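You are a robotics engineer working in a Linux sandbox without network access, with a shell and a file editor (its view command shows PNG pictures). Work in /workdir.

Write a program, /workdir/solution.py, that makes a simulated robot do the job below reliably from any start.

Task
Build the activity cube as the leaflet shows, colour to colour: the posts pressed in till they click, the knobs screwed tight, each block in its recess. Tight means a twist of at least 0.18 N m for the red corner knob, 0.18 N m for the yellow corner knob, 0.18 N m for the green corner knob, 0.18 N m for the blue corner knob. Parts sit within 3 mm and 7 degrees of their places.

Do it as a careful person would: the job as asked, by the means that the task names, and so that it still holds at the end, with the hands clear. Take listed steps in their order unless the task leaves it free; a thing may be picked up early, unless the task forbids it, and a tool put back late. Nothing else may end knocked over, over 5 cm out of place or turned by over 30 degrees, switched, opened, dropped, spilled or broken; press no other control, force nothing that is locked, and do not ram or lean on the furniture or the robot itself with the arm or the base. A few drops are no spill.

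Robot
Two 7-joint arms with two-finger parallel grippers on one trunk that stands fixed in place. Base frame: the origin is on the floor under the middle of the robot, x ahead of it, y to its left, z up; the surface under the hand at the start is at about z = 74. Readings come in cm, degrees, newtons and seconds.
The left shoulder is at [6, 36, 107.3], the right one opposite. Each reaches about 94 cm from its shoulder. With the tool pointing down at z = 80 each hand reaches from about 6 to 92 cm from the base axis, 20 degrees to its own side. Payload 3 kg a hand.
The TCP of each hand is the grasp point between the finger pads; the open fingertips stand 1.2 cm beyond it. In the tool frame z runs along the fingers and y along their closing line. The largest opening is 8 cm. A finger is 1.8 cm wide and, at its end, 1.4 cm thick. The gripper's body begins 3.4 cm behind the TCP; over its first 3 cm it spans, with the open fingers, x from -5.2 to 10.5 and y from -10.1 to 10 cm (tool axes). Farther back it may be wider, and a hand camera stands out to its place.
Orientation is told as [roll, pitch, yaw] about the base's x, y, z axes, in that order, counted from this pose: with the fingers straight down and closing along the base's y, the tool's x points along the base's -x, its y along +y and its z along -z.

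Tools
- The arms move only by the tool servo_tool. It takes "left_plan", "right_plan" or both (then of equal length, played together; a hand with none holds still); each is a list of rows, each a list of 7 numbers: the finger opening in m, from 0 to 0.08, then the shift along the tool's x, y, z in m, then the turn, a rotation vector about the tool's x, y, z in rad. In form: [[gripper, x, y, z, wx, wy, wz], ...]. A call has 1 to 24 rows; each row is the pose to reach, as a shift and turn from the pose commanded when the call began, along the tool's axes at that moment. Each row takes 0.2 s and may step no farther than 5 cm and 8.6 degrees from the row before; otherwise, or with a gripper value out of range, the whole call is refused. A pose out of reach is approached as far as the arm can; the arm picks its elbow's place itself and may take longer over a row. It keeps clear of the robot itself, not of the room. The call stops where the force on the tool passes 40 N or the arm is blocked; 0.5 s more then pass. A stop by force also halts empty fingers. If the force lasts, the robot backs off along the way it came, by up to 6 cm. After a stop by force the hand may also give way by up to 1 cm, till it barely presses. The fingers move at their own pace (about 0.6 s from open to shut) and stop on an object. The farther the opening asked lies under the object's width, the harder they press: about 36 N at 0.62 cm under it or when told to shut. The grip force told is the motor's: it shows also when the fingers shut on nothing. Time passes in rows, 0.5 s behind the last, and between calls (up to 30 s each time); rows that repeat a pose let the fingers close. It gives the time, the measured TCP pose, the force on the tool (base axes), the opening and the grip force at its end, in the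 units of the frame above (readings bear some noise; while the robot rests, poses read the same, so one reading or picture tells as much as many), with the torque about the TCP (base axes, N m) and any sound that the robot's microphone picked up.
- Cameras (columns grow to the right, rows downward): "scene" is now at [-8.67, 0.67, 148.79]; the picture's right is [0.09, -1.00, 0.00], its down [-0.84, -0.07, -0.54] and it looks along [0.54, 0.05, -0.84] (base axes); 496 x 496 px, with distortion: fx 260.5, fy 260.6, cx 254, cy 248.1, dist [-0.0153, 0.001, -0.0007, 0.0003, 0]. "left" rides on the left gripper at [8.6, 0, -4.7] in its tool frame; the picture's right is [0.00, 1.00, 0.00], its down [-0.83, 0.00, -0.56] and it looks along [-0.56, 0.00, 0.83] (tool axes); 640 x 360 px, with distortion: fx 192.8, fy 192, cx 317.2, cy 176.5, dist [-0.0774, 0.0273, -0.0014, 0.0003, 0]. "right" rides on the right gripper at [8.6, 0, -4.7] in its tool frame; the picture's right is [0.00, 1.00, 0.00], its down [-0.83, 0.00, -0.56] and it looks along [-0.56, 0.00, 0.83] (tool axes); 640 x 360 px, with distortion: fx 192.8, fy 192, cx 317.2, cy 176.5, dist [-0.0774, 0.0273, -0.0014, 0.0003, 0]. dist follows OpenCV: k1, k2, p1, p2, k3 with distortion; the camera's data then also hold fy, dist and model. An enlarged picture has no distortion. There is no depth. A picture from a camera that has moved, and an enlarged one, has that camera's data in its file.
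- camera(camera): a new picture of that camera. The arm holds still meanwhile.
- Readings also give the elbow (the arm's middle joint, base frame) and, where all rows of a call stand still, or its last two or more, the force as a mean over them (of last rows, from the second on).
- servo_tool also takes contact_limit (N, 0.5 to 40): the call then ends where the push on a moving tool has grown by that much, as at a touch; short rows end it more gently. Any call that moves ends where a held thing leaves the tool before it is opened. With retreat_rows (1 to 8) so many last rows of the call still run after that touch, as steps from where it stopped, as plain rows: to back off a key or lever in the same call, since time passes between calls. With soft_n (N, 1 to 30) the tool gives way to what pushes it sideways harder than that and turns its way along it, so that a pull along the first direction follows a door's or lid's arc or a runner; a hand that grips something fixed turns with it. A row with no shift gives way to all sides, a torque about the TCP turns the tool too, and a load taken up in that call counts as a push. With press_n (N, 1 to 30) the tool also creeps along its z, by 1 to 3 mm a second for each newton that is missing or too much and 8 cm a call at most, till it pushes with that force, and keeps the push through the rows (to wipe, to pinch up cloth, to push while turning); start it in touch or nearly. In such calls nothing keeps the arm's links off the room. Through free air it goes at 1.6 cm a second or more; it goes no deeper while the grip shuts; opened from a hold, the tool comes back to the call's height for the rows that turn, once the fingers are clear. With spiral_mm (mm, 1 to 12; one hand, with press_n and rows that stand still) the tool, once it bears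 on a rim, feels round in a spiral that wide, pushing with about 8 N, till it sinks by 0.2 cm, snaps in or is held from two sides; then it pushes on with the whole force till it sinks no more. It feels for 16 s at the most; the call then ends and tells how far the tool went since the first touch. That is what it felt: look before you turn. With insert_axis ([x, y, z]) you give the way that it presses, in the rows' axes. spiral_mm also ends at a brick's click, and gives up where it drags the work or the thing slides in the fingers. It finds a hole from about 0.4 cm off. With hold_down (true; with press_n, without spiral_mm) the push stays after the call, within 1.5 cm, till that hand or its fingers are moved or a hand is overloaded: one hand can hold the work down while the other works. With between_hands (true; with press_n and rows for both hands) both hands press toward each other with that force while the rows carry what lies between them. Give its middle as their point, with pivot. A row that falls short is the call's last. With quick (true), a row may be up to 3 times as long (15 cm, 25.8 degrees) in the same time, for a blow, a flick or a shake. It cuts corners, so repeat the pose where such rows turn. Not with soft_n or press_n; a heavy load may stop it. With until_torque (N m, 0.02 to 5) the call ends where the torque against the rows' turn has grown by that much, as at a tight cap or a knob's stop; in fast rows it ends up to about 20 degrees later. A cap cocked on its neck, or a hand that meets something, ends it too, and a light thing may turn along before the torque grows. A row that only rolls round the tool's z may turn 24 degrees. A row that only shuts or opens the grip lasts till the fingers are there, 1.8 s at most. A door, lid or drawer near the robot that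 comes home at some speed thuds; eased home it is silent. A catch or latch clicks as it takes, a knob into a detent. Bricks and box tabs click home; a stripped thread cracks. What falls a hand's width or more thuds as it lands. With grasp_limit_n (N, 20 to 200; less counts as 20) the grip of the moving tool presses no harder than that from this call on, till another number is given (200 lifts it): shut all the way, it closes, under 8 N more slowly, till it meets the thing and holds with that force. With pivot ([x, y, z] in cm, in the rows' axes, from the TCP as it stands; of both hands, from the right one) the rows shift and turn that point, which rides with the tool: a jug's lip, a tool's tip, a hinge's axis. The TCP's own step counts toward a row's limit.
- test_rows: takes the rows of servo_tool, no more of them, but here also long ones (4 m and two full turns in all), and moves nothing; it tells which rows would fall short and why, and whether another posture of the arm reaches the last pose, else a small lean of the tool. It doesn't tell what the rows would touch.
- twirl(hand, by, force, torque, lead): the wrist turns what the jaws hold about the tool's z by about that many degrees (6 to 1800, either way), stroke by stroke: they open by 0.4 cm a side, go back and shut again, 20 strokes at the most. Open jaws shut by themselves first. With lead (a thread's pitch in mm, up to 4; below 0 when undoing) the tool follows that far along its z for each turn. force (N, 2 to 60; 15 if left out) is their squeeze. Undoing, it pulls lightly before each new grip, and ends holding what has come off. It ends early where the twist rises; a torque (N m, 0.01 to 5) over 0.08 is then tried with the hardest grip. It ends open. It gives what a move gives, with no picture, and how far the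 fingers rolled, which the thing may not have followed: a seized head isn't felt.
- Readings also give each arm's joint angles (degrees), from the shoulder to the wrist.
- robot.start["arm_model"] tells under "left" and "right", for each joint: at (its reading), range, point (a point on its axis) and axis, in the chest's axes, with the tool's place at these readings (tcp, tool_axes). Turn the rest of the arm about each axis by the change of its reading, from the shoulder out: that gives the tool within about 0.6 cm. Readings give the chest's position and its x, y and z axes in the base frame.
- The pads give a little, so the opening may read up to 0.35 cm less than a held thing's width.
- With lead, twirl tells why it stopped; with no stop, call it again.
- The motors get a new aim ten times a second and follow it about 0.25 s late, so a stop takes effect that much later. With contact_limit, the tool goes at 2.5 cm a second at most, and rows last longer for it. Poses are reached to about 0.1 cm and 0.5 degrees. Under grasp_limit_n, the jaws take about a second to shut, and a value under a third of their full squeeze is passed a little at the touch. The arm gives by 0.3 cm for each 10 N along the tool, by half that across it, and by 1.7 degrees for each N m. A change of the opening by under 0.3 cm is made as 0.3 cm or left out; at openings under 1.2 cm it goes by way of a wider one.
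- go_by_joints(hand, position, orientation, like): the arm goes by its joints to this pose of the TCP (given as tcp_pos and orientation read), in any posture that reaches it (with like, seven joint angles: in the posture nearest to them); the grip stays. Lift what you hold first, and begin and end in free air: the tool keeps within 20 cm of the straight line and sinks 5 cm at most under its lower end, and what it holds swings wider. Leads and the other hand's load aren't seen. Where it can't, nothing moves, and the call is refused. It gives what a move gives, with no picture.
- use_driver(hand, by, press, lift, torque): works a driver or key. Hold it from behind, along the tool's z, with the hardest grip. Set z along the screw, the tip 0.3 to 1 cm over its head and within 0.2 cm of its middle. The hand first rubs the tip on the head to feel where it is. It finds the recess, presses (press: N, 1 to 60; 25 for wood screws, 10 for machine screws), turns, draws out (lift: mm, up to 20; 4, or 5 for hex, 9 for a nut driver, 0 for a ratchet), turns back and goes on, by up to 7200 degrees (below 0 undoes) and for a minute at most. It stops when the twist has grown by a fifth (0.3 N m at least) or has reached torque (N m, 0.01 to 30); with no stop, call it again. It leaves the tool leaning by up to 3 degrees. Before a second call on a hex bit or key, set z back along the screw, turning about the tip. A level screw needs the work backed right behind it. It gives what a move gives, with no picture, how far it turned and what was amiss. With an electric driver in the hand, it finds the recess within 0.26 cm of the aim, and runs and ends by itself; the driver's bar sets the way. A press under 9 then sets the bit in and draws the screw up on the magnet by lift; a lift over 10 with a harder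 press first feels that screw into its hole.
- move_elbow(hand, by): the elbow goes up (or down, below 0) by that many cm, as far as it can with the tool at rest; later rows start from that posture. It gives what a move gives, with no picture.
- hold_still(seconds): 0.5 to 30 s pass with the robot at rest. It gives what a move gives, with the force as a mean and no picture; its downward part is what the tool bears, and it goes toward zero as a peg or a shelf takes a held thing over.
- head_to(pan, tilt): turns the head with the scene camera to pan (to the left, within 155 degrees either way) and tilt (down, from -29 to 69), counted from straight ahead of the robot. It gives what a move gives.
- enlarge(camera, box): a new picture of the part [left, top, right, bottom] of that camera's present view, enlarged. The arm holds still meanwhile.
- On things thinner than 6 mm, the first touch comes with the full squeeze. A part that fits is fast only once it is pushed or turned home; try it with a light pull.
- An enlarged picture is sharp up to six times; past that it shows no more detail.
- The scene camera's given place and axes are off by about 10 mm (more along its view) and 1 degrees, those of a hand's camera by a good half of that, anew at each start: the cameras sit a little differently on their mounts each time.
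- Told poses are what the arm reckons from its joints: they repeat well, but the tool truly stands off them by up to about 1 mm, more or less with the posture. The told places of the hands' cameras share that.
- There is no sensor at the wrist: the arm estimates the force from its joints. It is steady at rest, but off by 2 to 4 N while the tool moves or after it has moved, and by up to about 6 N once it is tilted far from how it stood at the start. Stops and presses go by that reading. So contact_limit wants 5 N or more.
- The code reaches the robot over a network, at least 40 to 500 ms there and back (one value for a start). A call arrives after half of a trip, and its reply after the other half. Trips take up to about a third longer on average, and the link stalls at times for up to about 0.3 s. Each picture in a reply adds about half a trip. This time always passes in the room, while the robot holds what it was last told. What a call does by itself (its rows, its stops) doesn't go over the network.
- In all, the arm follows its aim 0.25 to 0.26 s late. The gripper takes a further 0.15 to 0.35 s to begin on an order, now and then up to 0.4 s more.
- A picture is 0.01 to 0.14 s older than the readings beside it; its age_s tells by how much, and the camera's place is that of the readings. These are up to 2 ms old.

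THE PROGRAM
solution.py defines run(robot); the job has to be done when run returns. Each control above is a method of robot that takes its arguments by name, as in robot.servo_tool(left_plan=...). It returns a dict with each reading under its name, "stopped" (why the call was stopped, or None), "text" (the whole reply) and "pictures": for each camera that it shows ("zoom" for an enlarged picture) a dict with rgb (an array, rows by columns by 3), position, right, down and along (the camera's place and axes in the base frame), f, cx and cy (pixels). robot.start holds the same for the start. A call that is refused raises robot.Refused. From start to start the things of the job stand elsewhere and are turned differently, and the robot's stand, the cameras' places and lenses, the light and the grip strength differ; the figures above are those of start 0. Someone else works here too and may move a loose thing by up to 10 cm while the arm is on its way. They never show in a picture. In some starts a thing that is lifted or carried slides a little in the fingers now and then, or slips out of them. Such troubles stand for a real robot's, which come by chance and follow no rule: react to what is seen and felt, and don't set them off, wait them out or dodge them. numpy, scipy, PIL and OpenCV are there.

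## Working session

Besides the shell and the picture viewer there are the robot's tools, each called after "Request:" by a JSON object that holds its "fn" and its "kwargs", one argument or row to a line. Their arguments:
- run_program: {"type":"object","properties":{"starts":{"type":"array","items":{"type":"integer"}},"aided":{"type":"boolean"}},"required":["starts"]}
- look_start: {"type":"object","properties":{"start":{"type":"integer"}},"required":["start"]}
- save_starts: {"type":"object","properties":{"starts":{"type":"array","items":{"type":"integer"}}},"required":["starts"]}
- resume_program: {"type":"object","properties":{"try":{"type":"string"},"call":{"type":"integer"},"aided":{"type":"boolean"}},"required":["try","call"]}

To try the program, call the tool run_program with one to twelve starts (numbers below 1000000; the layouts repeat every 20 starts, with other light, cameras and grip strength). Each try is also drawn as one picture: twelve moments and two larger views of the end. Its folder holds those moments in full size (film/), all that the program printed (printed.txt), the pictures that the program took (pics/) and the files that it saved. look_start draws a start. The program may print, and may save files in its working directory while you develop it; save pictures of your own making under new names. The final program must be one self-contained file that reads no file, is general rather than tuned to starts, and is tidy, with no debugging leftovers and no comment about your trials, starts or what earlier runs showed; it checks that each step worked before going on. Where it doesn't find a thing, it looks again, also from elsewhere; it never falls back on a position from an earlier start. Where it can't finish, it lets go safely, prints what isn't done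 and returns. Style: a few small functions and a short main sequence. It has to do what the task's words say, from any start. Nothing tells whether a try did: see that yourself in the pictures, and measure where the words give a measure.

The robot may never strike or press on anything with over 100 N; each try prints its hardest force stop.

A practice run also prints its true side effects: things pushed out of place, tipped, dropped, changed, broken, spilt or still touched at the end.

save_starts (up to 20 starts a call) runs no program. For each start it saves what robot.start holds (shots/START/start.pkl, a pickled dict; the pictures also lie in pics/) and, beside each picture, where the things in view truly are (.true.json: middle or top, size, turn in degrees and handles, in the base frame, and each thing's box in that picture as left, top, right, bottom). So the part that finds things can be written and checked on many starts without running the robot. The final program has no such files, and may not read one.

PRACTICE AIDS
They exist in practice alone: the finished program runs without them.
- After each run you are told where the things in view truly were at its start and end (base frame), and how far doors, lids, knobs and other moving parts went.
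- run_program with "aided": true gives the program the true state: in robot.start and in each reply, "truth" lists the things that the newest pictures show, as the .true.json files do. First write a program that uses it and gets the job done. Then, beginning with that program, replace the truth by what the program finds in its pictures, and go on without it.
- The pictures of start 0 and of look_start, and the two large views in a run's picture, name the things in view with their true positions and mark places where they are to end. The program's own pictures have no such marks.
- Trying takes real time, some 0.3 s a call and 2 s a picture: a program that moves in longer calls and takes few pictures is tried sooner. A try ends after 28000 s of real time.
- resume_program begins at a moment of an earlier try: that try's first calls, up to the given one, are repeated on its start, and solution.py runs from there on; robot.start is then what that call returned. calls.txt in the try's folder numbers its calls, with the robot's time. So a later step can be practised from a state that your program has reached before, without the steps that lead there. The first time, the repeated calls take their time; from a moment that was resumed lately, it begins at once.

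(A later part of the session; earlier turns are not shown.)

Request:
{"fn": "run_program", "kwargs": {
  "starts": [0,1,2,6,10,3,4,7,9],
  "aided": true
}}

```text
start 0: the program ran to its end; ended at 798 s after 460 calls; force stops 0; side effects: none; picture: runs/036_start0/film.png
truly, at the start (base frame, cm): cube base middle [44.6, 6.8, 75.0], turned -90.0 degrees; orange sun panel middle [46.9, -17.8, 78.6], turned -90.0 degrees; purple star panel middle [34.5, -17.8, 78.6], turned -90.0 degrees; teal raindrop panel middle [53.1, -17.8, 78.6], turned -90.0 degrees; pink heart panel middle [40.7, -17.8, 78.6], turned -90.0 degrees; cube lid middle [47.2, 33.3, 76.4], turned -92.0 degrees; red round block middle [33.2, 30.8, 75.9], turned -92.0 degrees; blue square block middle [33.5, 42.4, 75.9], turned -92.0 degrees; green triangle block middle [33.1, 37.1, 75.9], turned -62.0 degrees; yellow hexagon block middle [33.0, 25.0, 75.9], turned -92.0 degrees; red corner post middle [40.7, -28.3, 80.4], turned -90.0 degrees; red corner knob middle [46.9, -34.1, 75.4], turned -135.0 degrees; yellow corner post middle [53.1, -28.3, 80.4], turned -90.0 degrees; yellow corner knob middle [34.5, -34.1, 75.4], turned -135.0 degrees; green corner post middle [34.5, -28.3, 80.4], turned -90.0 degrees; green corner knob middle [53.1, -34.1, 75.4], turned -135.0 degrees
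truly, at the end (base frame, cm): cube base middle [44.5, 6.9, 75.0], turned -90.0 degrees; orange sun panel middle [40.4, -41.2, 78.9], turned -90.0 degrees; purple star panel middle [33.3, -14.8, 78.6], turned -92.0 degrees; teal raindrop panel middle [51.3, 6.9, 80.2], turned -90.0 degrees; pink heart panel middle [35.2, -14.9, 78.6], turned -98.0 degrees; cube lid middle [47.2, 33.3, 76.4], turned -92.0 degrees; red round block middle [33.2, 30.8, 75.9], turned -92.0 degrees; blue square block middle [33.5, 42.4, 75.9], turned -92.0 degrees; green triangle block middle [33.1, 37.1, 75.9], turned -62.0 degrees; yellow hexagon block middle [33.0, 25.0, 75.9], turned -92.0 degrees; red corner post middle [37.8, 13.7, 80.9], turned -90.0 degrees; red corner knob middle [45.5, -33.3, 75.4], turned -136.0 degrees; yellow corner post middle [37.7, 0.1, 80.9], turned -90.0 degrees; yellow corner knob middle [33.1, -33.1, 75.4], turned -135.0 degrees; green corner post middle [51.3, 0.1, 80.9], turned -90.0 degrees; green corner knob middle [51.7, -33.4, 75.4], turned -136.0 degrees
mode panels
pink panel ([37.0, -17.9, 78.0], -90.0, 35)
    seen 0 tilt 35.0 0.67
350 red post Setback: the fingers did not close on it
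    seen 1 tilt 0.0 0.96
  -> ([35.3, -14.8, 78.6], -99.0, 0)
pink panel the fingers find no room beside it
   (slip)
  installed teal panel
purple panel the fingers find no room beside it
orange panel ([43.9, -18.1, 80.6], -90.0, 25)
    seen 2 tilt 25.0 0.77
    seen 3 tilt 7.0 0.78
  -> ([40.4, -41.2, 78.9], -90.0, 7)
cpu 128

start 1: the program ran to its end; ended at 1630 s after 641 calls; force stops 0; side effects: none; picture: runs/036_start1/film.png
truly, at the start (base frame, cm): cube base middle [55.0, 2.1, 75.0], turned -86.0 degrees; orange sun panel middle [56.8, -20.9, 78.6], turned -90.0 degrees; purple star panel middle [44.4, -20.9, 78.6], turned -90.0 degrees; teal raindrop panel middle [63.0, -20.9, 78.6], turned -90.0 degrees; pink heart panel middle [50.6, -20.9, 78.6], turned -90.0 degrees; cube lid middle [57.9, 29.0, 76.4], turned -90.0 degrees; red round block middle [44.0, 26.2, 75.9], turned -90.0 degrees; blue square block middle [44.0, 37.8, 75.9], turned -90.0 degrees; green triangle block middle [43.7, 32.5, 75.9], turned -60.0 degrees; yellow hexagon block middle [43.9, 20.4, 75.9], turned -90.0 degrees; red corner post middle [50.6, -31.4, 80.4], turned -90.0 degrees; red corner knob middle [56.8, -37.2, 75.4], turned -135.0 degrees; yellow corner post middle [63.0, -31.4, 80.4], turned -90.0 degrees; yellow corner knob middle [44.4, -37.2, 75.4], turned -135.0 degrees; green corner post middle [44.4, -31.4, 80.4], turned -90.0 degrees; green corner knob middle [63.0, -37.2, 75.4], turned -135.0 degrees
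truly, at the end (base frame, cm): cube base middle [55.0, 2.0, 75.0], turned -86.0 degrees; orange sun panel middle [48.1, 1.6, 80.2], turned 94.0 degrees; purple star panel middle [55.5, -4.7, 80.2], turned -176.0 degrees; teal raindrop panel middle [70.2, -18.2, 76.0], turned -87.0 degrees; pink heart panel middle [53.6, -13.8, 77.3], turned -108.0 degrees; cube lid middle [57.9, 29.0, 76.4], turned -90.0 degrees; red round block middle [44.0, 26.2, 75.9], turned -90.0 degrees; blue square block middle [44.0, 37.8, 75.9], turned -90.0 degrees; green triangle block middle [43.7, 32.5, 75.9], turned -60.0 degrees; yellow hexagon block middle [43.9, 20.4, 75.9], turned -90.0 degrees; red corner post middle [47.7, 8.3, 80.9], turned 4.0 degrees; red corner knob middle [57.2, -33.2, 75.4], turned -143.0 degrees; yellow corner post middle [48.7, -5.2, 80.9], turned -86.0 degrees; yellow corner knob middle [44.9, -31.3, 75.4], turned -143.0 degrees; green corner post middle [62.3, -4.2, 80.9], turned -86.0 degrees; green corner knob middle [63.3, -34.2, 75.4], turned -143.0 degrees
mode panels
278 red post Setback: it slipped out of the fingers
    seen 0 tilt 90.0 0.97
pink panel ([47.6, -20.4, 79.7], -89.0, 48)
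    seen 1 tilt 48.0 0.74
516 red post Setback: the fingers bumped into something
    seen 2 tilt 48.0 0.76
581 red post Setback: the fingers bumped into something
    seen 3 tilt 48.0 0.7
657 red post Setback: the fingers did not close on it
    seen 4 tilt 90.0 0.9
711 red post Setback: the hand finds no way to it
    seen 5 tilt 90.0 0.9
760 red post Setback: the hand finds no way to it
  -> ([46.6, -17.4, 77.3], -83.0, 90)
pink panel it cannot be stood up
teal panel ([66.1, -17.6, 75.5], -80.0, 106)
    seen 6 tilt 106.0 0.69
925 red post Setback: the fingers bumped into something
    seen 7 tilt 106.0 0.7
1038 red post Setback: the fingers bumped into something
    seen 8 tilt 106.0 0.68
1125 red post Setback: the hand finds no way to it
    seen 9 tilt 106.0 0.76
1217 red post Setback: the hand finds no way to it
    seen 10 tilt 106.0 0.7
1305 red post Setback: the hand finds no way to it
  -> ([66.2, -17.3, 75.5], -82.0, 106)
teal panel it cannot be stood up
   (slip)
  installed purple panel
orange panel ([59.1, -16.8, 76.9], -82.0, 56)
    seen 11 tilt 56.0 0.65
  -> ([51.1, -45.3, 78.2], 91.0, 0)
  installed orange panel
cpu 444

start 2: the program ran to its end; ended at 1359 s after 628 calls; force stops 1, the hardest at 68 N; side effects: none; picture: runs/036_start2/film.png
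truly, at the start (base frame, cm): cube base middle [55.4, 7.8, 75.0], turned -90.0 degrees; orange sun panel middle [57.5, -14.2, 78.6], turned -90.0 degrees; purple star panel middle [45.1, -14.2, 78.6], turned -90.0 degrees; teal raindrop panel middle [63.7, -14.2, 78.6], turned -90.0 degrees; pink heart panel middle [51.3, -14.2, 78.6], turned -90.0 degrees; cube lid middle [58.0, 34.3, 76.4], turned -90.0 degrees; red round block middle [44.1, 31.4, 75.9], turned -90.0 degrees; blue square block middle [44.1, 43.0, 75.9], turned -90.0 degrees; green triangle block middle [43.8, 37.7, 75.9], turned -60.0 degrees; yellow hexagon block middle [44.1, 25.6, 75.9], turned -90.0 degrees; red corner post middle [51.3, -24.7, 80.4], turned -90.0 degrees; red corner knob middle [57.5, -30.5, 75.4], turned -135.0 degrees; yellow corner post middle [63.7, -24.7, 80.4], turned -90.0 degrees; yellow corner knob middle [45.1, -30.5, 75.4], turned -135.0 degrees; green corner post middle [45.1, -24.7, 80.4], turned -90.0 degrees; green corner knob middle [63.7, -30.5, 75.4], turned -135.0 degrees
truly, at the end (base frame, cm): cube base middle [55.4, 7.8, 75.0], turned -90.0 degrees; orange sun panel middle [48.6, 7.9, 80.2], turned -90.0 degrees; purple star panel middle [48.2, -13.1, 77.7], turned -94.0 degrees; teal raindrop panel middle [67.0, -13.6, 76.3], turned -89.0 degrees; pink heart panel middle [54.8, -14.7, 77.3], turned -94.0 degrees; cube lid middle [58.0, 34.3, 76.4], turned -90.0 degrees; red round block middle [44.1, 31.4, 75.9], turned -90.0 degrees; blue square block middle [44.1, 43.0, 75.9], turned -90.0 degrees; green triangle block middle [43.8, 37.7, 75.9], turned -60.0 degrees; yellow hexagon block middle [44.1, 25.6, 75.9], turned -90.0 degrees; red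 corner post middle [48.6, 14.7, 80.9], turned -91.0 degrees; red corner knob middle [56.3, -30.2, 75.4], turned -139.0 degrees; yellow corner post middle [48.6, 1.1, 80.9], turned -91.0 degrees; yellow corner knob middle [44.0, -29.4, 75.4], turned -139.0 degrees; green corner post middle [62.2, 1.0, 80.9], turned -90.0 degrees; green corner knob middle [62.5, -30.6, 75.4], turned -139.0 degrees
mode panels
pink panel ([54.2, -15.2, 79.7], -90.0, 48)
    seen 0 tilt 48.0 0.76
377 red post Setback: it is not to be seen
409 red post Setback: it is not to be seen
441 red post Setback: it is not to be seen
474 red post Setback: it is not to be seen
  -> ([54.4, -14.8, 77.3], -94.0, 90)
pink panel it cannot be stood up
teal panel ([66.8, -13.5, 76.1], -91.0, 113)
    seen 5 tilt 114.0 0.74
580 red post Setback: the fingers bumped into something
    seen 6 tilt 113.0 0.77
636 red post Setback: the fingers bumped into something
    seen 7 tilt 114.0 0.7
698 red post Setback: the fingers bumped into something
    seen 8 tilt 113.0 0.76
765 red post Setback: the fingers bumped into something
    seen 9 tilt 113.0 0.79
831 red post Setback: the fingers bumped into something
  -> ([67.0, -13.6, 76.3], -89.0, 113)
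teal panel it cannot be stood up
purple panel ([48.4, -13.0, 77.7], -93.0, 85)
    seen 10 tilt 85.0 0.69
931 red post Setback: the fingers bumped into something
    seen 11 tilt 85.0 0.68
995 red post Setback: the fingers bumped into something
    seen 12 tilt 85.0 0.68
1058 red post Setback: the fingers bumped into something
    seen 13 tilt 85.0 0.7
1117 red post Setback: the fingers bumped into something
    seen 14 tilt 85.0 0.7
1176 red post Setback: the fingers bumped into something
  -> ([48.2, -13.1, 77.7], -94.0, 85)
purple panel it cannot be stood up
orange panel ([50.4, -37.1, 79.0], -94.0, 8)
    seen 15 tilt 8.0 0.82
  -> ([51.6, -40.0, 78.2], -90.0, 0)
  installed orange panel
cpu 411

start 6: the program ran to its end; ended at 1822 s after 739 calls; force stops 0; side effects: none; picture: runs/036_start6/film.png
truly, at the start (base frame, cm): cube base middle [59.5, 0.6, 75.0], turned -84.0 degrees; orange sun panel middle [61.0, -24.8, 78.6], turned -90.0 degrees; purple star panel middle [48.6, -24.8, 78.6], turned -90.0 degrees; teal raindrop panel middle [67.2, -24.8, 78.6], turned -90.0 degrees; pink heart panel middle [54.8, -24.8, 78.6], turned -90.0 degrees; cube lid middle [61.5, 27.5, 76.4], turned -89.0 degrees; red round block middle [47.6, 24.3, 75.9], turned -89.0 degrees; blue square block middle [47.4, 35.9, 75.9], turned -89.0 degrees; green triangle block middle [47.2, 30.5, 75.9], turned -59.0 degrees; yellow hexagon block middle [47.7, 18.5, 75.9], turned -89.0 degrees; red corner post middle [54.8, -35.3, 80.4], turned -90.0 degrees; red corner knob middle [61.0, -41.1, 75.4], turned -135.0 degrees; yellow corner post middle [67.2, -35.3, 80.4], turned -90.0 degrees; yellow corner knob middle [48.6, -41.1, 75.4], turned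 -135.0 degrees; green corner post middle [48.6, -35.3, 80.4], turned -90.0 degrees; green corner knob middle [67.2, -41.1, 75.4], turned -135.0 degrees
truly, at the end (base frame, cm): cube base middle [59.5, 0.6, 75.0], turned -84.0 degrees; orange sun panel middle [90.4, -45.0, 74.3], turned 101.0 degrees; purple star panel middle [51.9, -50.3, 75.2], turned 112.0 degrees; teal raindrop panel middle [56.4, -55.0, 75.2], turned -71.0 degrees; pink heart panel middle [64.6, -54.7, 74.3], turned 170.0 degrees; cube lid middle [61.5, 27.5, 76.4], turned -89.0 degrees; red round block middle [47.6, 24.3, 75.9], turned -89.0 degrees; blue square block middle [47.4, 35.9, 75.9], turned -89.0 degrees; green triangle block middle [47.2, 30.5, 75.9], turned -59.0 degrees; yellow hexagon block middle [47.7, 18.5, 75.9], turned -89.0 degrees; red corner post middle [52.0, 6.7, 80.9], turned -84.0 degrees; red corner knob middle [71.9, -43.4, 75.4], turned -120.0 degrees; yellow corner post middle [53.5, -6.9, 80.9], turned -84.0 degrees; yellow corner knob middle [61.1, -45.2, 75.4], turned -125.0 degrees; green corner post middle [67.0, -5.4, 80.9], turned -84.0 degrees; green corner knob middle [79.7, -41.5, 75.4], turned -123.0 degrees
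mode panels
151 green post Setback: it slipped out of the fingers
163 green post Setback: it slipped out of the fingers
pink panel ([58.4, -24.4, 78.0], -90.0, 35)
    seen 0 tilt 35.0 0.64
    seen 1 tilt 92.0 0.87
475 red post Setback: the fingers bumped into something
    seen 2 tilt 92.0 0.89
529 red post Setback: the fingers bumped into something
    seen 3 tilt 92.0 0.89
587 red post Setback: the fingers bumped into something
    seen 4 tilt 92.0 0.89
  -> ([63.5, -50.6, 75.0], 167.0, 84)
pink panel it cannot be stood up
teal panel ([68.3, -21.2, 78.5], -73.0, 35)
    seen 5 tilt 35.0 0.71
    seen 6 tilt 89.0 0.82
872 red post Setback: the fingers bumped into something
    seen 7 tilt 89.0 0.81
936 red post Setback: the fingers bumped into something
    seen 8 tilt 89.0 0.8
1006 red post Setback: the fingers did not close on it
    seen 9 tilt 88.0 0.79
1070 red post Setback: the fingers bumped into something
  -> ([56.6, -51.3, 75.3], -84.0, 88)
teal panel it cannot be stood up
purple panel ([57.6, -26.1, 77.3], -73.0, 90)
    seen 10 tilt 90.0 0.68
1183 red post Setback: the fingers did not close on it
    seen 11 tilt 90.0 0.71
    seen 12 tilt 104.0 0.74
1330 red post Setback: the fingers bumped into something
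    seen 13 tilt 103.0 0.67
1390 red post Setback: the fingers bumped into something
    seen 14 tilt 103.0 0.74
1452 red post Setback: the fingers bumped into something
  -> ([51.9, -50.3, 75.2], 113.0, 78)
purple panel it cannot be stood up
orange panel ([90.4, -45.0, 74.3], 101.0, 90)
1544 red post Setback: it is not to be seen
1609 red post Setback: it is not to be seen
1672 red post Setback: it is not to be seen
1739 red post Setback: it is not to be seen
1802 red post Setback: it is not to be seen
  -> ([90.4, -45.0, 74.3], 101.0, 90)
orange panel it cannot be stood up
cpu 498

start 10: the program ran to its end; ended at 1137 s after 511 calls; force stops 0; side effects: none; picture: runs/036_start10/film.png
truly, at the start (base frame, cm): cube base middle [62.5, 0.7, 75.0], turned -90.0 degrees; orange sun panel middle [64.6, -21.3, 78.6], turned -90.0 degrees; purple star panel middle [52.2, -21.3, 78.6], turned -90.0 degrees; teal raindrop panel middle [70.8, -21.3, 78.6], turned -90.0 degrees; pink heart panel middle [58.4, -21.3, 78.6], turned -90.0 degrees; cube lid middle [65.0, 27.2, 76.4], turned -90.0 degrees; red round block middle [51.1, 24.3, 75.9], turned -90.0 degrees; blue square block middle [51.1, 35.9, 75.9], turned -90.0 degrees; green triangle block middle [50.9, 30.6, 75.9], turned -60.0 degrees; yellow hexagon block middle [51.1, 18.5, 75.9], turned -90.0 degrees; red corner post middle [58.4, -31.8, 80.4], turned -90.0 degrees; red corner knob middle [64.6, -37.6, 75.4], turned -135.0 degrees; yellow corner post middle [70.8, -31.8, 80.4], turned -90.0 degrees; yellow corner knob middle [52.2, -37.6, 75.4], turned -135.0 degrees; green corner post middle [52.2, -31.8, 80.4], turned -90.0 degrees; green corner knob middle [70.8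, -37.6, 75.4], turned -135.0 degrees
truly, at the end (base frame, cm): cube base middle [62.6, 1.1, 75.0], turned -90.0 degrees; orange sun panel middle [54.8, -48.4, 74.3], turned -79.0 degrees; purple star panel middle [62.6, -5.7, 80.2], turned -180.0 degrees; teal raindrop panel middle [76.9, -30.7, 78.6], turned -169.0 degrees; pink heart panel middle [62.6, 7.9, 80.2], turned -179.0 degrees; cube lid middle [65.0, 27.2, 76.4], turned -90.0 degrees; red round block middle [51.1, 24.3, 75.9], turned -90.0 degrees; blue square block middle [51.1, 35.9, 75.9], turned -90.0 degrees; green triangle block middle [50.9, 30.6, 75.9], turned -60.0 degrees; yellow hexagon block middle [51.1, 18.5, 75.9], turned -90.0 degrees; red corner post middle [55.8, 7.8, 80.9], turned -90.0 degrees; red corner knob middle [63.2, -46.5, 75.3], turned 126.0 degrees; yellow corner post middle [55.9, -5.8, 80.9], turned -90.0 degrees; yellow corner knob middle [61.4, -31.1, 75.4], turned -175.0 degrees; green corner post middle [69.5, -5.7, 80.9], turned -90.0 degrees; green corner knob middle [63.7, -43.3, 75.3], turned 102.0 degrees
mode panels
pink panel ([61.2, -19.3, 79.7], -90.0, 48)
    seen 0 tilt 48.0 0.64
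  -> ([58.6, -46.3, 78.2], -90.0, 0)
  installed pink panel
teal panel it is not to be seen
    seen 1 tilt 0.0 0.83
  installed purple panel
orange panel ([72.5, -18.5, 77.0], -67.0, 123)
    seen 2 tilt 124.0 0.84
    seen 3 tilt 90.0 0.94
    seen 4 tilt 90.0 0.86
962 purple panel Setback: it slipped out of the fingers
    seen 5 tilt 91.0 0.63
1044 purple panel Setback: the hand finds no way to it
1105 purple panel Setback: it cannot be made out where it fell
  -> ([54.8, -48.4, 74.3], -79.0, 90)
orange panel it cannot be stood up
cpu 235

start 3: the program ran to its end; ended at 1121 s after 466 calls; force stops 4, the hardest at 67 N; side effects: wj hexagon block on the floor; picture: runs/036_start3/film.png
truly, at the start (base frame, cm): cube base middle [62.2, 3.8, 75.0], turned -91.0 degrees; orange sun panel middle [64.5, -21.3, 78.6], turned -90.0 degrees; purple star panel middle [52.1, -21.3, 78.6], turned -90.0 degrees; teal raindrop panel middle [70.7, -21.3, 78.6], turned -90.0 degrees; pink heart panel middle [58.3, -21.3, 78.6], turned -90.0 degrees; cube lid middle [64.8, 30.1, 76.4], turned -90.0 degrees; red round block middle [50.8, 27.3, 75.9], turned -90.0 degrees; blue square block middle [50.9, 38.9, 75.9], turned -90.0 degrees; green triangle block middle [50.6, 33.5, 75.9], turned -60.0 degrees; yellow hexagon block middle [50.8, 21.5, 75.9], turned -90.0 degrees; red corner post middle [58.3, -31.8, 80.4], turned -90.0 degrees; red corner knob middle [64.5, -37.6, 75.4], turned -135.0 degrees; yellow corner post middle [70.7, -31.8, 80.4], turned -90.0 degrees; yellow corner knob middle [52.1, -37.6, 75.4], turned -135.0 degrees; green corner post middle [52.1, -31.8, 80.4], turned -90.0 degrees; green corner knob middle [70.7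, -37.6, 75.4], turned -135.0 degrees
truly, at the end (base frame, cm): cube base middle [60.9, 3.9, 75.0], turned -91.0 degrees; orange sun panel middle [64.6, -21.3, 78.6], turned -90.0 degrees; purple star panel middle [52.2, -21.3, 78.6], turned -90.0 degrees; teal raindrop panel middle [70.8, -21.3, 78.6], turned -90.0 degrees; pink heart panel middle [58.4, -21.3, 78.6], turned -90.0 degrees; cube lid middle [64.8, 30.1, 76.4], turned -90.0 degrees; red round block middle [54.2, 21.5, 75.9], turned 90.0 degrees; blue square block middle [59.9, 52.0, 75.5], turned 180.0 degrees; green triangle block middle [52.0, 31.7, 76.0], turned 168.0 degrees; yellow hexagon block middle [52.7, -16.1, 1.4], turned 5.0 degrees; red corner post middle [58.4, -31.8, 80.4], turned -90.0 degrees; red corner knob middle [64.6, -37.6, 75.4], turned -135.0 degrees; yellow corner post middle [70.8, -31.8, 80.4], turned -89.0 degrees; yellow corner knob middle [52.2, -37.6, 75.4], turned -135.0 degrees; green corner post middle [52.2, -31.8, 80.4], turned -90.0 degrees; green corner knob middle [70.8, -37.6, 75.4], turned -135.0 degrees
mode small
blue knob the arm was stopped on its way: stopped in row 4 (right hand
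green knob the arm was stopped on its way: stopped in row 2 (right hand
yellow knob the arm was stopped on its way: stopped in row 4 (right hand
red knob the arm was stopped on its way: stopped in row 4 (right hand
yellow block ([52.7, -16.1, 1.4], 5.0, 90)
237  Setback: it is not to be seen
272  Setback: it is not to be seen
308  Setback: it is not to be seen
344  Setback: it is not to be seen
377  Setback: it is not to be seen
  -> ([52.7, -16.1, 1.4], 5.0, 90)
yellow block it cannot be stood up
green block ([52.0, 31.7, 76.0], -166.0, 90)
    seen 5 tilt 90.0 0.99
483  Setback: the hand finds no way to it
    seen 6 tilt 90.0 0.99
525  Setback: the hand finds no way to it
    seen 7 tilt 89.0 0.97
566  Setback: the hand finds no way to it
    seen 8 tilt 89.0 0.98
608  Setback: the hand finds no way to it
    seen 9 tilt 90.0 0.97
651  Setback: the hand finds no way to it
  -> ([52.0, 31.7, 76.0], -166.0, 90)
green block it cannot be stood up
blue block ([42.5, 43.0, 75.3], 111.0, 90)
    seen 10 tilt 90.0 1.0
  -> ([59.9, 52.0, 75.5], 180.0, 0)
red block ([54.2, 21.5, 75.9], 90.0, 90)
    seen 11 tilt 90.0 0.99
906  Setback: the hand finds no way to it
    seen 12 tilt 90.0 0.99
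952  Setback: the hand finds no way to it
    seen 13 tilt 90.0 0.99
1001  Setback: the hand finds no way to it
    seen 14 tilt 90.0 0.99
1053  Setback: the hand finds no way to it
    seen 15 tilt 90.0 1.0
1106  Setback: the hand finds no way to it
  -> ([54.2, 21.5, 75.9], 90.0, 90)
red block it cannot be stood up
cpu 352

start 4: the program ran to its end; ended at 1050 s after 454 calls; force stops 4, the hardest at 108 N; side effects: none; picture: runs/036_start4/film.png
truly, at the start (base frame, cm): cube base middle [59.0, -2.8, 75.0], turned -90.0 degrees; orange sun panel middle [60.2, -24.5, 78.6], turned -90.0 degrees; purple star panel middle [47.8, -24.6, 78.6], turned -90.0 degrees; teal raindrop panel middle [66.4, -24.5, 78.6], turned -90.0 degrees; pink heart panel middle [54.0, -24.6, 78.6], turned -90.0 degrees; cube lid middle [61.5, 26.3, 76.4], turned -94.0 degrees; red round block middle [47.4, 24.3, 75.9], turned -94.0 degrees; blue square block middle [48.2, 35.9, 75.9], turned -94.0 degrees; green triangle block middle [47.6, 30.6, 75.9], turned -64.0 degrees; yellow hexagon block middle [47.0, 18.5, 75.9], turned -94.0 degrees; red corner post middle [54.1, -35.1, 80.4], turned -90.0 degrees; red corner knob middle [60.3, -40.8, 75.4], turned -135.0 degrees; yellow corner post middle [66.5, -35.0, 80.4], turned -90.0 degrees; yellow corner knob middle [47.9, -40.9, 75.4], turned -135.0 degrees; green corner post middle [47.9, -35.1, 80.4], turned -90.0 degrees; green corner knob middle [66.5, -40.8, 75.4], turned -135.0 degrees
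truly, at the end (base frame, cm): cube base middle [59.0, -2.8, 75.0], turned -90.0 degrees; orange sun panel middle [60.2, -24.5, 78.6], turned -90.0 degrees; purple star panel middle [47.8, -24.6, 78.6], turned -90.0 degrees; teal raindrop panel middle [66.4, -24.5, 78.6], turned -90.0 degrees; pink heart panel middle [54.0, -24.6, 78.6], turned -90.0 degrees; cube lid middle [61.5, 26.3, 76.4], turned -94.0 degrees; red round block middle [58.0, 40.1, 75.5], turned 117.0 degrees; blue square block middle [46.7, 44.5, 75.5], turned 95.0 degrees; green triangle block middle [50.6, 29.7, 76.0], turned -179.0 degrees; yellow hexagon block middle [53.8, 47.4, 75.5], turned 60.0 degrees; red corner post middle [54.1, -35.1, 80.4], turned -90.0 degrees; red corner knob middle [60.3, -40.8, 75.4], turned -135.0 degrees; yellow corner post middle [66.5, -35.0, 80.4], turned -90.0 degrees; yellow corner knob middle [47.9, -40.9, 75.4], turned -135.0 degrees; green corner post middle [47.9, -35.1, 80.4], turned -89.0 degrees; green corner knob middle [66.5, -40.8, 75.4], turned -135.0 degrees
mode small
blue knob the arm was stopped on its way: stopped in row 4 (right hand
green knob the arm was stopped on its way: stopped in row 4 (right hand
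yellow knob the arm was stopped on its way: stopped in row 4 (right hand
red knob the arm was stopped on its way: stopped in row 4 (right hand
yellow block ([44.6, 9.3, 75.4], -91.0, 90)
    seen 0 tilt 89.0 1.0
  -> ([53.8, 47.3, 75.5], 59.0, 0)
green block ([50.6, 29.7, 76.0], -165.0, 90)
    seen 1 tilt 89.0 0.99
418  Setback: the hand finds no way to it
    seen 2 tilt 89.0 0.99
460  Setback: the hand finds no way to it
    seen 3 tilt 89.0 0.98
501  Setback: the hand finds no way to it
    seen 4 tilt 89.0 0.99
544  Setback: the hand finds no way to it
    seen 5 tilt 89.0 0.98
586  Setback: the hand finds no way to it
  -> ([50.6, 29.7, 76.0], -165.0, 90)
green block it cannot be stood up
blue block ([46.7, 44.5, 75.5], 95.0, 180)
    seen 6 tilt 2.0 0.89
  -> ([46.7, 44.5, 75.5], 95.0, 180)
red block ([47.4, 22.0, 75.9], -163.0, 90)
    seen 7 tilt 90.0 1.0
794  Setback: the hand finds no way to it
    seen 8 tilt 90.0 1.0
842  Setback: the hand finds no way to it
    seen 9 tilt 89.0 1.0
891  Setback: the hand finds no way to it
    seen 10 tilt 90.0 1.0
941  Setback: the hand finds no way to it
    seen 11 tilt 90.0 1.0
  -> ([58.0, 40.1, 75.5], 117.0, 180)
cpu 317

start 7: the program ran to its end; ended at 1167 s after 649 calls; force stops 5, the hardest at 99 N; side effects: none; picture: runs/036_start7/film.png
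truly, at the start (base frame, cm): cube base middle [60.6, 3.3, 75.0], turned -66.0 degrees; orange sun panel middle [64.6, -21.3, 78.6], turned -90.0 degrees; purple star panel middle [52.2, -21.3, 78.6], turned -90.0 degrees; teal raindrop panel middle [70.8, -21.3, 78.6], turned -90.0 degrees; pink heart panel middle [58.4, -21.3, 78.6], turned -90.0 degrees; cube lid middle [64.9, 30.7, 76.4], turned -92.0 degrees; red round block middle [50.9, 28.1, 75.9], turned -92.0 degrees; blue square block middle [51.2, 39.7, 75.9], turned -92.0 degrees; green triangle block middle [50.8, 34.4, 75.9], turned -62.0 degrees; yellow hexagon block middle [50.7, 22.3, 75.9], turned -92.0 degrees; red corner post middle [58.4, -31.8, 80.4], turned -90.0 degrees; red corner knob middle [64.6, -37.6, 75.4], turned -135.0 degrees; yellow corner post middle [70.8, -31.8, 80.4], turned -90.0 degrees; yellow corner knob middle [52.2, -37.6, 75.4], turned -135.0 degrees; green corner post middle [52.2, -31.8, 80.4], turned -90.0 degrees; green corner knob middle [70.8, -37.6, 75.4], turned -135.0 degrees
truly, at the end (base frame, cm): cube base middle [49.8, -50.8, 75.0], turned -91.0 degrees; orange sun panel middle [64.2, -21.9, 78.6], turned -90.0 degrees; purple star panel middle [51.8, -22.0, 78.6], turned -90.0 degrees; teal raindrop panel middle [70.4, -21.9, 78.6], turned -90.0 degrees; pink heart panel middle [58.0, -22.0, 78.6], turned -90.0 degrees; cube lid middle [64.9, 30.7, 76.4], turned -92.0 degrees; red round block middle [50.9, 28.1, 75.9], turned -92.0 degrees; blue square block middle [51.2, 39.7, 75.9], turned -92.0 degrees; green triangle block middle [50.8, 34.4, 75.9], turned -62.0 degrees; yellow hexagon block middle [50.7, 22.3, 75.9], turned -92.0 degrees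; red corner post middle [58.0, -32.4, 80.4], turned -90.0 degrees; red corner knob middle [64.2, -38.2, 75.4], turned -136.0 degrees; yellow corner post middle [43.5, -44.5, 77.1], turned 127.0 degrees; yellow corner knob middle [51.8, -38.3, 75.4], turned -135.0 degrees; green corner post middle [51.9, -32.4, 80.4], turned -90.0 degrees; green corner knob middle [70.4, -38.2, 75.4], turned -135.0 degrees
mode posts
blue post None
    seen 0 tilt 100.0 0.84
  -> None
399 blue post Setback: the arm was stopped on its way: stopped in row 4 (right hand): the force on the tool passed its limit at 81 N (the readings are from after the stop); the commanded pose is now the measured one
442 blue post Setback: the arm was stopped on its way: stopped in row 4 (right hand): the force on the tool passed its limit at 99 N (the readings are from after the stop); the commanded pose is now the measured one
484 blue post Setback: the arm was stopped on its way: stopped in row 4 (right hand): the force on the tool passed its limit at 73 N (the readings are from after the stop); the commanded pose is now the measured one
527 blue post Setback: the arm was stopped on its way: stopped in row 4 (right hand): the force on the tool passed its limit at 80 N (the readings are from after the stop); the commanded pose is now the measured one
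blue post it does not stay in its place
green post it is not to be seen
yellow post ([69.1, -33.4, 81.2], -87.0, 17)
    seen 1 tilt 17.0 0.66
679 blue post Setback: the hand finds no way to it
    seen 2 tilt 17.0 0.65
761 blue post Setback: the arm was stopped on its way: stopped in row 4 (right hand): the force on the tool passed its limit at 53 N (the readings are from after the stop); the commanded pose is now the measured one
    seen 3 tilt 90.0 0.82
867 blue post Setback: the hand finds no way to it
    seen 4 tilt 90.0 0.82
976 blue post Setback: the hand finds no way to it
    seen 5 tilt 90.0 0.8
1080 blue post Setback: the hand finds no way to it
  -> ([43.5, -44.5, 77.1], 127.0, 90)
yellow post it cannot be stood up
red post it is not to be seen
cpu 307

start 9: the program ran to its end; ended at 1149 s after 549 calls; force stops 4, the hardest at 83 N; side effects: none; picture: runs/036_start9/film.png
truly, at the start (base frame, cm): cube base middle [65.7, 5.2, 75.0], turned -90.0 degrees; orange sun panel middle [68.1, -17.8, 78.6], turned -90.0 degrees; purple star panel middle [55.7, -17.8, 78.6], turned -90.0 degrees; teal raindrop panel middle [74.3, -17.8, 78.6], turned -90.0 degrees; pink heart panel middle [61.9, -17.8, 78.6], turned -90.0 degrees; cube lid middle [68.3, 31.1, 76.4], turned -89.0 degrees; red round block middle [54.4, 28.1, 75.9], turned -89.0 degrees; blue square block middle [54.3, 39.7, 75.9], turned -89.0 degrees; green triangle block middle [54.1, 34.3, 75.9], turned -59.0 degrees; yellow hexagon block middle [54.5, 22.3, 75.9], turned -89.0 degrees; red corner post middle [61.9, -28.3, 80.4], turned -90.0 degrees; red corner knob middle [68.1, -34.1, 75.4], turned -135.0 degrees; yellow corner post middle [74.3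, -28.3, 80.4], turned -90.0 degrees; yellow corner knob middle [55.7, -34.1, 75.4], turned -135.0 degrees; green corner post middle [55.7, -28.3, 80.4], turned -90.0 degrees; green corner knob middle [74.3, -34.1, 75.4], turned -135.0 degrees
truly, at the end (base frame, cm): cube base middle [56.3, -49.2, 75.0], turned -88.0 degrees; orange sun panel middle [67.1, -19.4, 78.6], turned -90.0 degrees; purple star panel middle [54.7, -19.5, 78.6], turned -90.0 degrees; teal raindrop panel middle [73.3, -19.3, 78.6], turned -90.0 degrees; pink heart panel middle [60.9, -19.3, 78.6], turned -90.0 degrees; cube lid middle [68.3, 31.1, 76.4], turned -89.0 degrees; red round block middle [54.4, 28.1, 75.9], turned -89.0 degrees; blue square block middle [54.3, 39.7, 75.9], turned -89.0 degrees; green triangle block middle [54.1, 34.3, 75.9], turned -59.0 degrees; yellow hexagon block middle [54.5, 22.3, 75.9], turned -89.0 degrees; red corner post middle [60.9, -29.9, 80.4], turned -91.0 degrees; red corner knob middle [65.3, -35.1, 75.4], turned -101.0 degrees; yellow corner post middle [68.0, -30.1, 77.1], turned -85.0 degrees; yellow corner knob middle [54.7, -35.8, 75.4], turned -135.0 degrees; green corner post middle [54.7, -29.9, 80.4], turned -90.0 degrees; green corner knob middle [74.6, -35.5, 75.4], turned -115.0 degrees
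mode posts
blue post None
    seen 0 tilt 101.0 0.93
  -> None
381 blue post Setback: the arm was stopped on its way: stopped in row 4 (right hand): the force on the tool passed its limit at 68 N (the readings are from after the stop); the commanded pose is now the measured one
423 blue post Setback: the arm was stopped on its way: stopped in row 4 (right hand): the force on the tool passed its limit at 68 N (the readings are from after the stop); the commanded pose is now the measured one
461 blue post Setback: the arm was stopped on its way: stopped in row 4 (right hand): the force on the tool passed its limit at 83 N (the readings are from after the stop); the commanded pose is now the measured one
503 blue post Setback: the arm was stopped on its way: stopped in row 4 (right hand): the force on the tool passed its limit at 58 N (the readings are from after the stop); the commanded pose is now the measured one
blue post it does not stay in its place
green post it is not to be seen
yellow post ([68.0, -30.1, 77.1], -85.0, 90)
    seen 1 tilt 90.0 0.91
684 blue post Setback: the hand finds no way to it
    seen 2 tilt 90.0 0.91
782 blue post Setback: the hand finds no way to it
    seen 3 tilt 90.0 0.94
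883 blue post Setback: the hand finds no way to it
    seen 4 tilt 90.0 0.95
984 blue post Setback: the hand finds no way to it
    seen 5 tilt 90.0 0.89
1074 blue post Setback: the hand finds no way to it
  -> ([68.0, -30.1, 77.1], -85.0, 90)
yellow post it cannot be stood up
red post it is not to be seen
cpu 358
```

```bash
cd /workdir; grep -n 'dropped blue post' runs/036_start7/log.txt | head -1; awk '/dropped blue post/{f=1} f{print}' runs/036_start7/log.txt | grep -v 'likeliest\|go_by' | sed 's/stopped in row//; s/ servo//; s/ (right hand)//' | cut -c1-210 | awk '/=  examined/{g=1} g{print}' | head -75
```

```text
55: 118 =  dropped blue post None call 79
 182 =  examined [ 63.86 -43.4   75.88] tilt 100.0 share 0.84 entry 0
 205   r  [63.32, -40.74, 103.01] [0.0, 0.0, -84.9] F [-1.4, -0.3, 0.2] w 7.96  
 210   r  [48.04, -27.96, 102.98] [-0.2, -0.1, 49.9] F [-1.2, 0.3, 0.7] w 7.96  
 210 =  plan askew 0.0 hand [ 62.24 -45.58  76.01] z [-0.    0.22 -0.98] x [-0.61 -0.77 -0.17] op 3.4 room 1.8 hold [0.  0.6 8.7] [-0. -1. -0.] | put [ 56.61 -45.27  82.7 ] z [ 0.  1. -0.] x [0. 0. 1.] tip 1.0 
 215   r  [62.21, -46.64, 102.91] [7.8, -9.9, 51.8] F [-1.8, 1.3, 0.0] w 3.43  
 217   r  [62.26, -46.77, 80.91] [7.7, -9.9, 51.7] F [-0.2, 1.5, -0.1] w 3.43  
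 220 . r {'contact_limit': 10} [62.29, -45.57, 76.01] [7.4, -9.5, 51.8] F [0.4, -0.5, 1.3] w 3.43  
 222   r  [62.29, -45.57, 76.01] [7.4, -9.5, 51.8] F [0.5, -0.5, 1.5] w 2.14  
 225   r  [62.2, -45.63, 86.01] [7.7, -9.8, 51.7] F [0.1, 0.1, -1.0] w 2.14  
 227   r  [62.2, -45.63, 86.0] [7.7, -9.8, 51.7] F [0.1, 0.1, -1.0] w 2.14  
 230   r  [62.23, -45.66, 103.02] [7.7, -9.8, 51.7] F [-1.4, 0.5, -0.2] w 2.14  
 232   r  [48.09, -27.92, 103.05] [0.1, -0.2, 49.9] F [-0.2, -0.3, 0.3] w 2.14  
 237   r  [56.57, -45.38, 103.11] [-26.4, 89.8, -116.4] F [-1.9, -2.0, -1.4] w 2.14  
 239   r  [56.61, -45.14, 85.1] [39.9, 89.9, -50.3] F [0.0, -2.5, -0.1] w 2.14  
 242 . r {'contact_limit': 7} [56.64, -45.14, 82.69] [-172.8, 90.0, 97.1] F [0.6, -1.2, -0.5] w 2.14  13: TOUCH 
 244   r  [56.64, -45.14, 82.69] [-171.0, 90.0, 98.9] F [0.7, -1.1, -0.3] w 2.92  
 246   r  [56.64, -45.14, 82.69] [-170.0, 90.0, 99.9] F [0.6, -1.1, -0.3] w 3.84  
 248   r  [56.58, -45.22, 102.98] [-67.7, 90.0, -158.0] F [-1.2, -1.4, -1.2] w 3.84  
 253   r  [47.96, -28.01, 103.04] [-0.1, -0.2, 50.1] F [0.7, 1.4, 2.0] w 3.84  
 255   r  [56.6, -44.69, 92.07] [-0.2, 0.2, 0.1] F [-1.9, 0.8, 0.6] w 3.84  
 255   fit sight 997 [ 56.74 -44.55  74.    -0.33] d [ 0.13 -0.08  0.    0.    0.   -0.33] 1.0
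 257   r  [56.6, -44.68, 99.99] [-0.2, 0.1, 0.2] F [-0.2, -0.3, -2.2] w 3.84  
 259   r  [41.97, -44.98, 105.06] [0.3, 0.2, 0.2] F [0.2, -0.1, -0.2] w 3.84  
 260 =  after None
 260 =  blue post call 128
 266   r  [55.87, -43.54, 92.47] [-0.5, -0.1, 5.2] F [2.5, -0.7, -0.7] w 3.84  
 266   fit sight 1003 [ 56.47 -44.54  74.4   -0.32] d [0.24 0.16 0.   0.   0.   9.48] 1.0
 267   r  [56.42, -44.51, 92.52] [0.2, -0.2, -0.6] F [0.3, -0.1, 0.3] w 3.84  
 269   r  [56.47, -44.57, 88.48] [0.2, 0.3, 0.0] F [1.0, -1.6, 0.2] w 3.84  
 269   fit reach_for 1004 [ 56.36 -44.55  74.4   -0.37] d [-0.11 -0.01  0.    0.    0.   -0.05] 1.0
 269    lift -1.87
 271   r  [56.37, -44.55, 86.01] [-0.3, -0.2, -0.6] F [0.6, 0.6, 0.4] w 3.84  
 273 . r {'contact_limit': 10} [56.41, -44.56, 83.54] [0.2, -0.2, -0.6] F [0.3, -1.0, 0.7] w 3.84  
 275   r  [56.4, -44.54, 83.44] [0.2, -0.2, 0.0] F [0.2, -0.1, 1.1] w 2.18  
 278   r  [56.41, -44.53, 99.15] [0.2, 0.3, -0.1] F [-0.9, -0.8, 0.1] w 2.18  
 281   r  [64.24, 12.33, 99.02] [-0.3, -0.3, 24.3] F [0.7, -0.8, 0.8] w 2.18  
 283   r  [64.07, 12.49, 87.63] [0.1, -0.2, 24.3] F [0.3, -0.2, 1.5] w 2.18  
 283   fit track 1005 [60.7   3.32 74.   24.41] d [ 0.05 -0.07 -0.    0.    0.   -0.01] 1.0
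 283   fit in_hand 1006  d [ 0.    0.04  0.28  0.19  0.   -0.  ] 0.64
 283   fit in_hand 1007  d [ 0.    0.04 -0.22  0.19  0.   -0.  ] 0.64
 283   fit in_hand 1008  d [ 0.    0.04  0.13  0.21 -0.    0.  ] 0.53
 283   fit in_hand 1009  d [-0.    0.03 -0.36  0.13 -0.    0.  ] 0.48
 283 =  held blue post [ 0.    0.04  0.28  0.19  0.   -0.  ] False
 286   r  [64.09, 12.23, 85.82] [0.1, -0.2, 24.3] F [-0.3, -0.5, -0.6] w 2.18  
 287   r  [64.16, 12.34, 85.79] [0.1, -0.2, 24.3] F [0.1, -0.3, 0.0] w 2.18  
 289 . r {'contact_limit': 8} [64.17, 12.34, 85.42] [0.2, -0.2, 24.3] F [0.1, 1.8, 0.3] w 2.18  9: TOUCH 
 291 . r {'press_n': 8} [64.18, 12.35, 85.42] [0.2, -0.1, 24.3] F [-1.6, 0.1, 7.2] w 2.18  
 308 ! r {'press_n': 8, 'spiral_mm': 3} [64.07, 12.22, 85.3] [-0.2, -1.0, 23.0] F [1.2, -1.4, 8.4] w 2.18  ['the right tool went since the first touch: [-0.14, -0.14, -0.13]']
 318 ! r {'press_n': 8, 'spiral_mm': 4} [63.76, 11.95, 84.02] [1.3, 2.2, 25.1] F [-0.8, -1.2, -0.3] w 2.18  5: it sank and bears again, or is held from two sides ['the right tool went since the first touch: [-0
 318 =  insert blue post False [-0.89  0.02 -0.18  1.1   2.41  0.67]
 321   r  [63.87, 11.97, 99.08] [1.7, 2.2, 25.1] F [0.8, -0.1, -4.3] w 2.18  
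 321   r  [64.05, 12.24, 99.08] [0.1, -0.4, 24.5] F [0.5, 0.4, -3.2] w 2.18  
 323   r  [64.2, 12.31, 87.96] [0.0, 0.0, 24.5] F [0.2, 0.2, -3.6] w 2.18  
 323   fit track 1010 [61.71  3.66 74.03 30.73] d [ 1.06 -0.11  0.03  0.    0.    6.32] 0.06
 323   fit track 1011 [62.09  3.3  74.   28.18] d [0.33 0.27 0.   0.   0.   3.77] 0.08
 323   fit track 1012 [62.05  3.67 74.   33.01] d [0.45 0.62 0.   0.   0.   8.6 ] 0.08
 323   fit track 1013 [61.86  2.91 74.   21.38] d [-0.04  0.01  0.    0.    0.    2.97] 0.07
 323   fit track 1014 [61.92  3.56 74.   31.8 ] d [0.35 0.54 0.   0.   0.   1.38] 0.08
 323   fit track 1015 [62.97  1.37 74.   16.7 ] d [-0.04  0.28  0.    0.    0.   -2.71] 0.1
 323   fit track 1016 [63.65  1.03 74.   14.04] d [ 0.49 -0.27  0.    0.    0.   -5.38] 0.1
 323   fit track 1017 [63.63  0.97 74.   14.23] d [ 0.49 -0.26  0.    0.    0.    0.82] 0.1
 323   fit track 1018 [63.06  1.27 74.   20.78] d [ 0.03  0.15  0.    0.    0.   -4.64] 0.1
 323   fit track 1019 [63.61  4.27 74.   18.05] d [ 0.24 -0.32  0.    0.    0.    3.64] 0.1
 323   fit track 1020 [63.6   4.29 74.   18.31] d [ 0.24 -0.29  0.    0.    0.    3.9 ] 0.09
 323   fit track 1021 [63.11  4.5  74.   11.38] d [-0.18  0.01  0.    0.    0.    2.96] 0.07
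 323   fit track 1022 [63.39  4.34 74.   19.38] d [ 0.03 -0.19  0.    0.    0.   -1.03] 0.09
 327   r  [64.15, 12.33, 99.96] [0.0, 0.0, 24.5] F [-0.1, 0.0, -4.9] w 2.18  
 332   r  [41.84, -45.02, 104.79] [-0.1, -0.3, -0.1] F [-0.5, -0.6, -3.0] w 2.18  
 340   r  [58.94, -23.71, 99.19] [0.3, 0.0, 15.7] F [-0.1, -0.3, -4.1] w 2.18  
 342 ! r  [59.4, -23.13, 92.85] [-3.4, 0.2, 16.3] F [2.1, 2.2, 6.2] w 2.58  4: the force on the tool passed its limit at 81 N (the readings are from after the stop) 
 344   r  [59.32, -23.31, 98.56] [-1.6, 0.2, 16.2] F [1.4, -0.9, -4.0] w 2.18  
 346   r  [56.41, -44.57, 99.07] [-0.1, -0.2, -0.5] F [-1.0, 0.0, -3.5] w 2.18  
 348   r  [56.44, -44.52, 87.51] [-0.1, -0.2, -0.4] F [0.5, -0.3, -4.6] w 2.18  
 348   fit in_hand 1029  d [-0.    0.03 -0.16 -0.26  0.    0.04] 0.42
 348   fit in_hand 1030  d [-0.    0.04 -0.15 -0.1   0.    0.  ] 0.27
```

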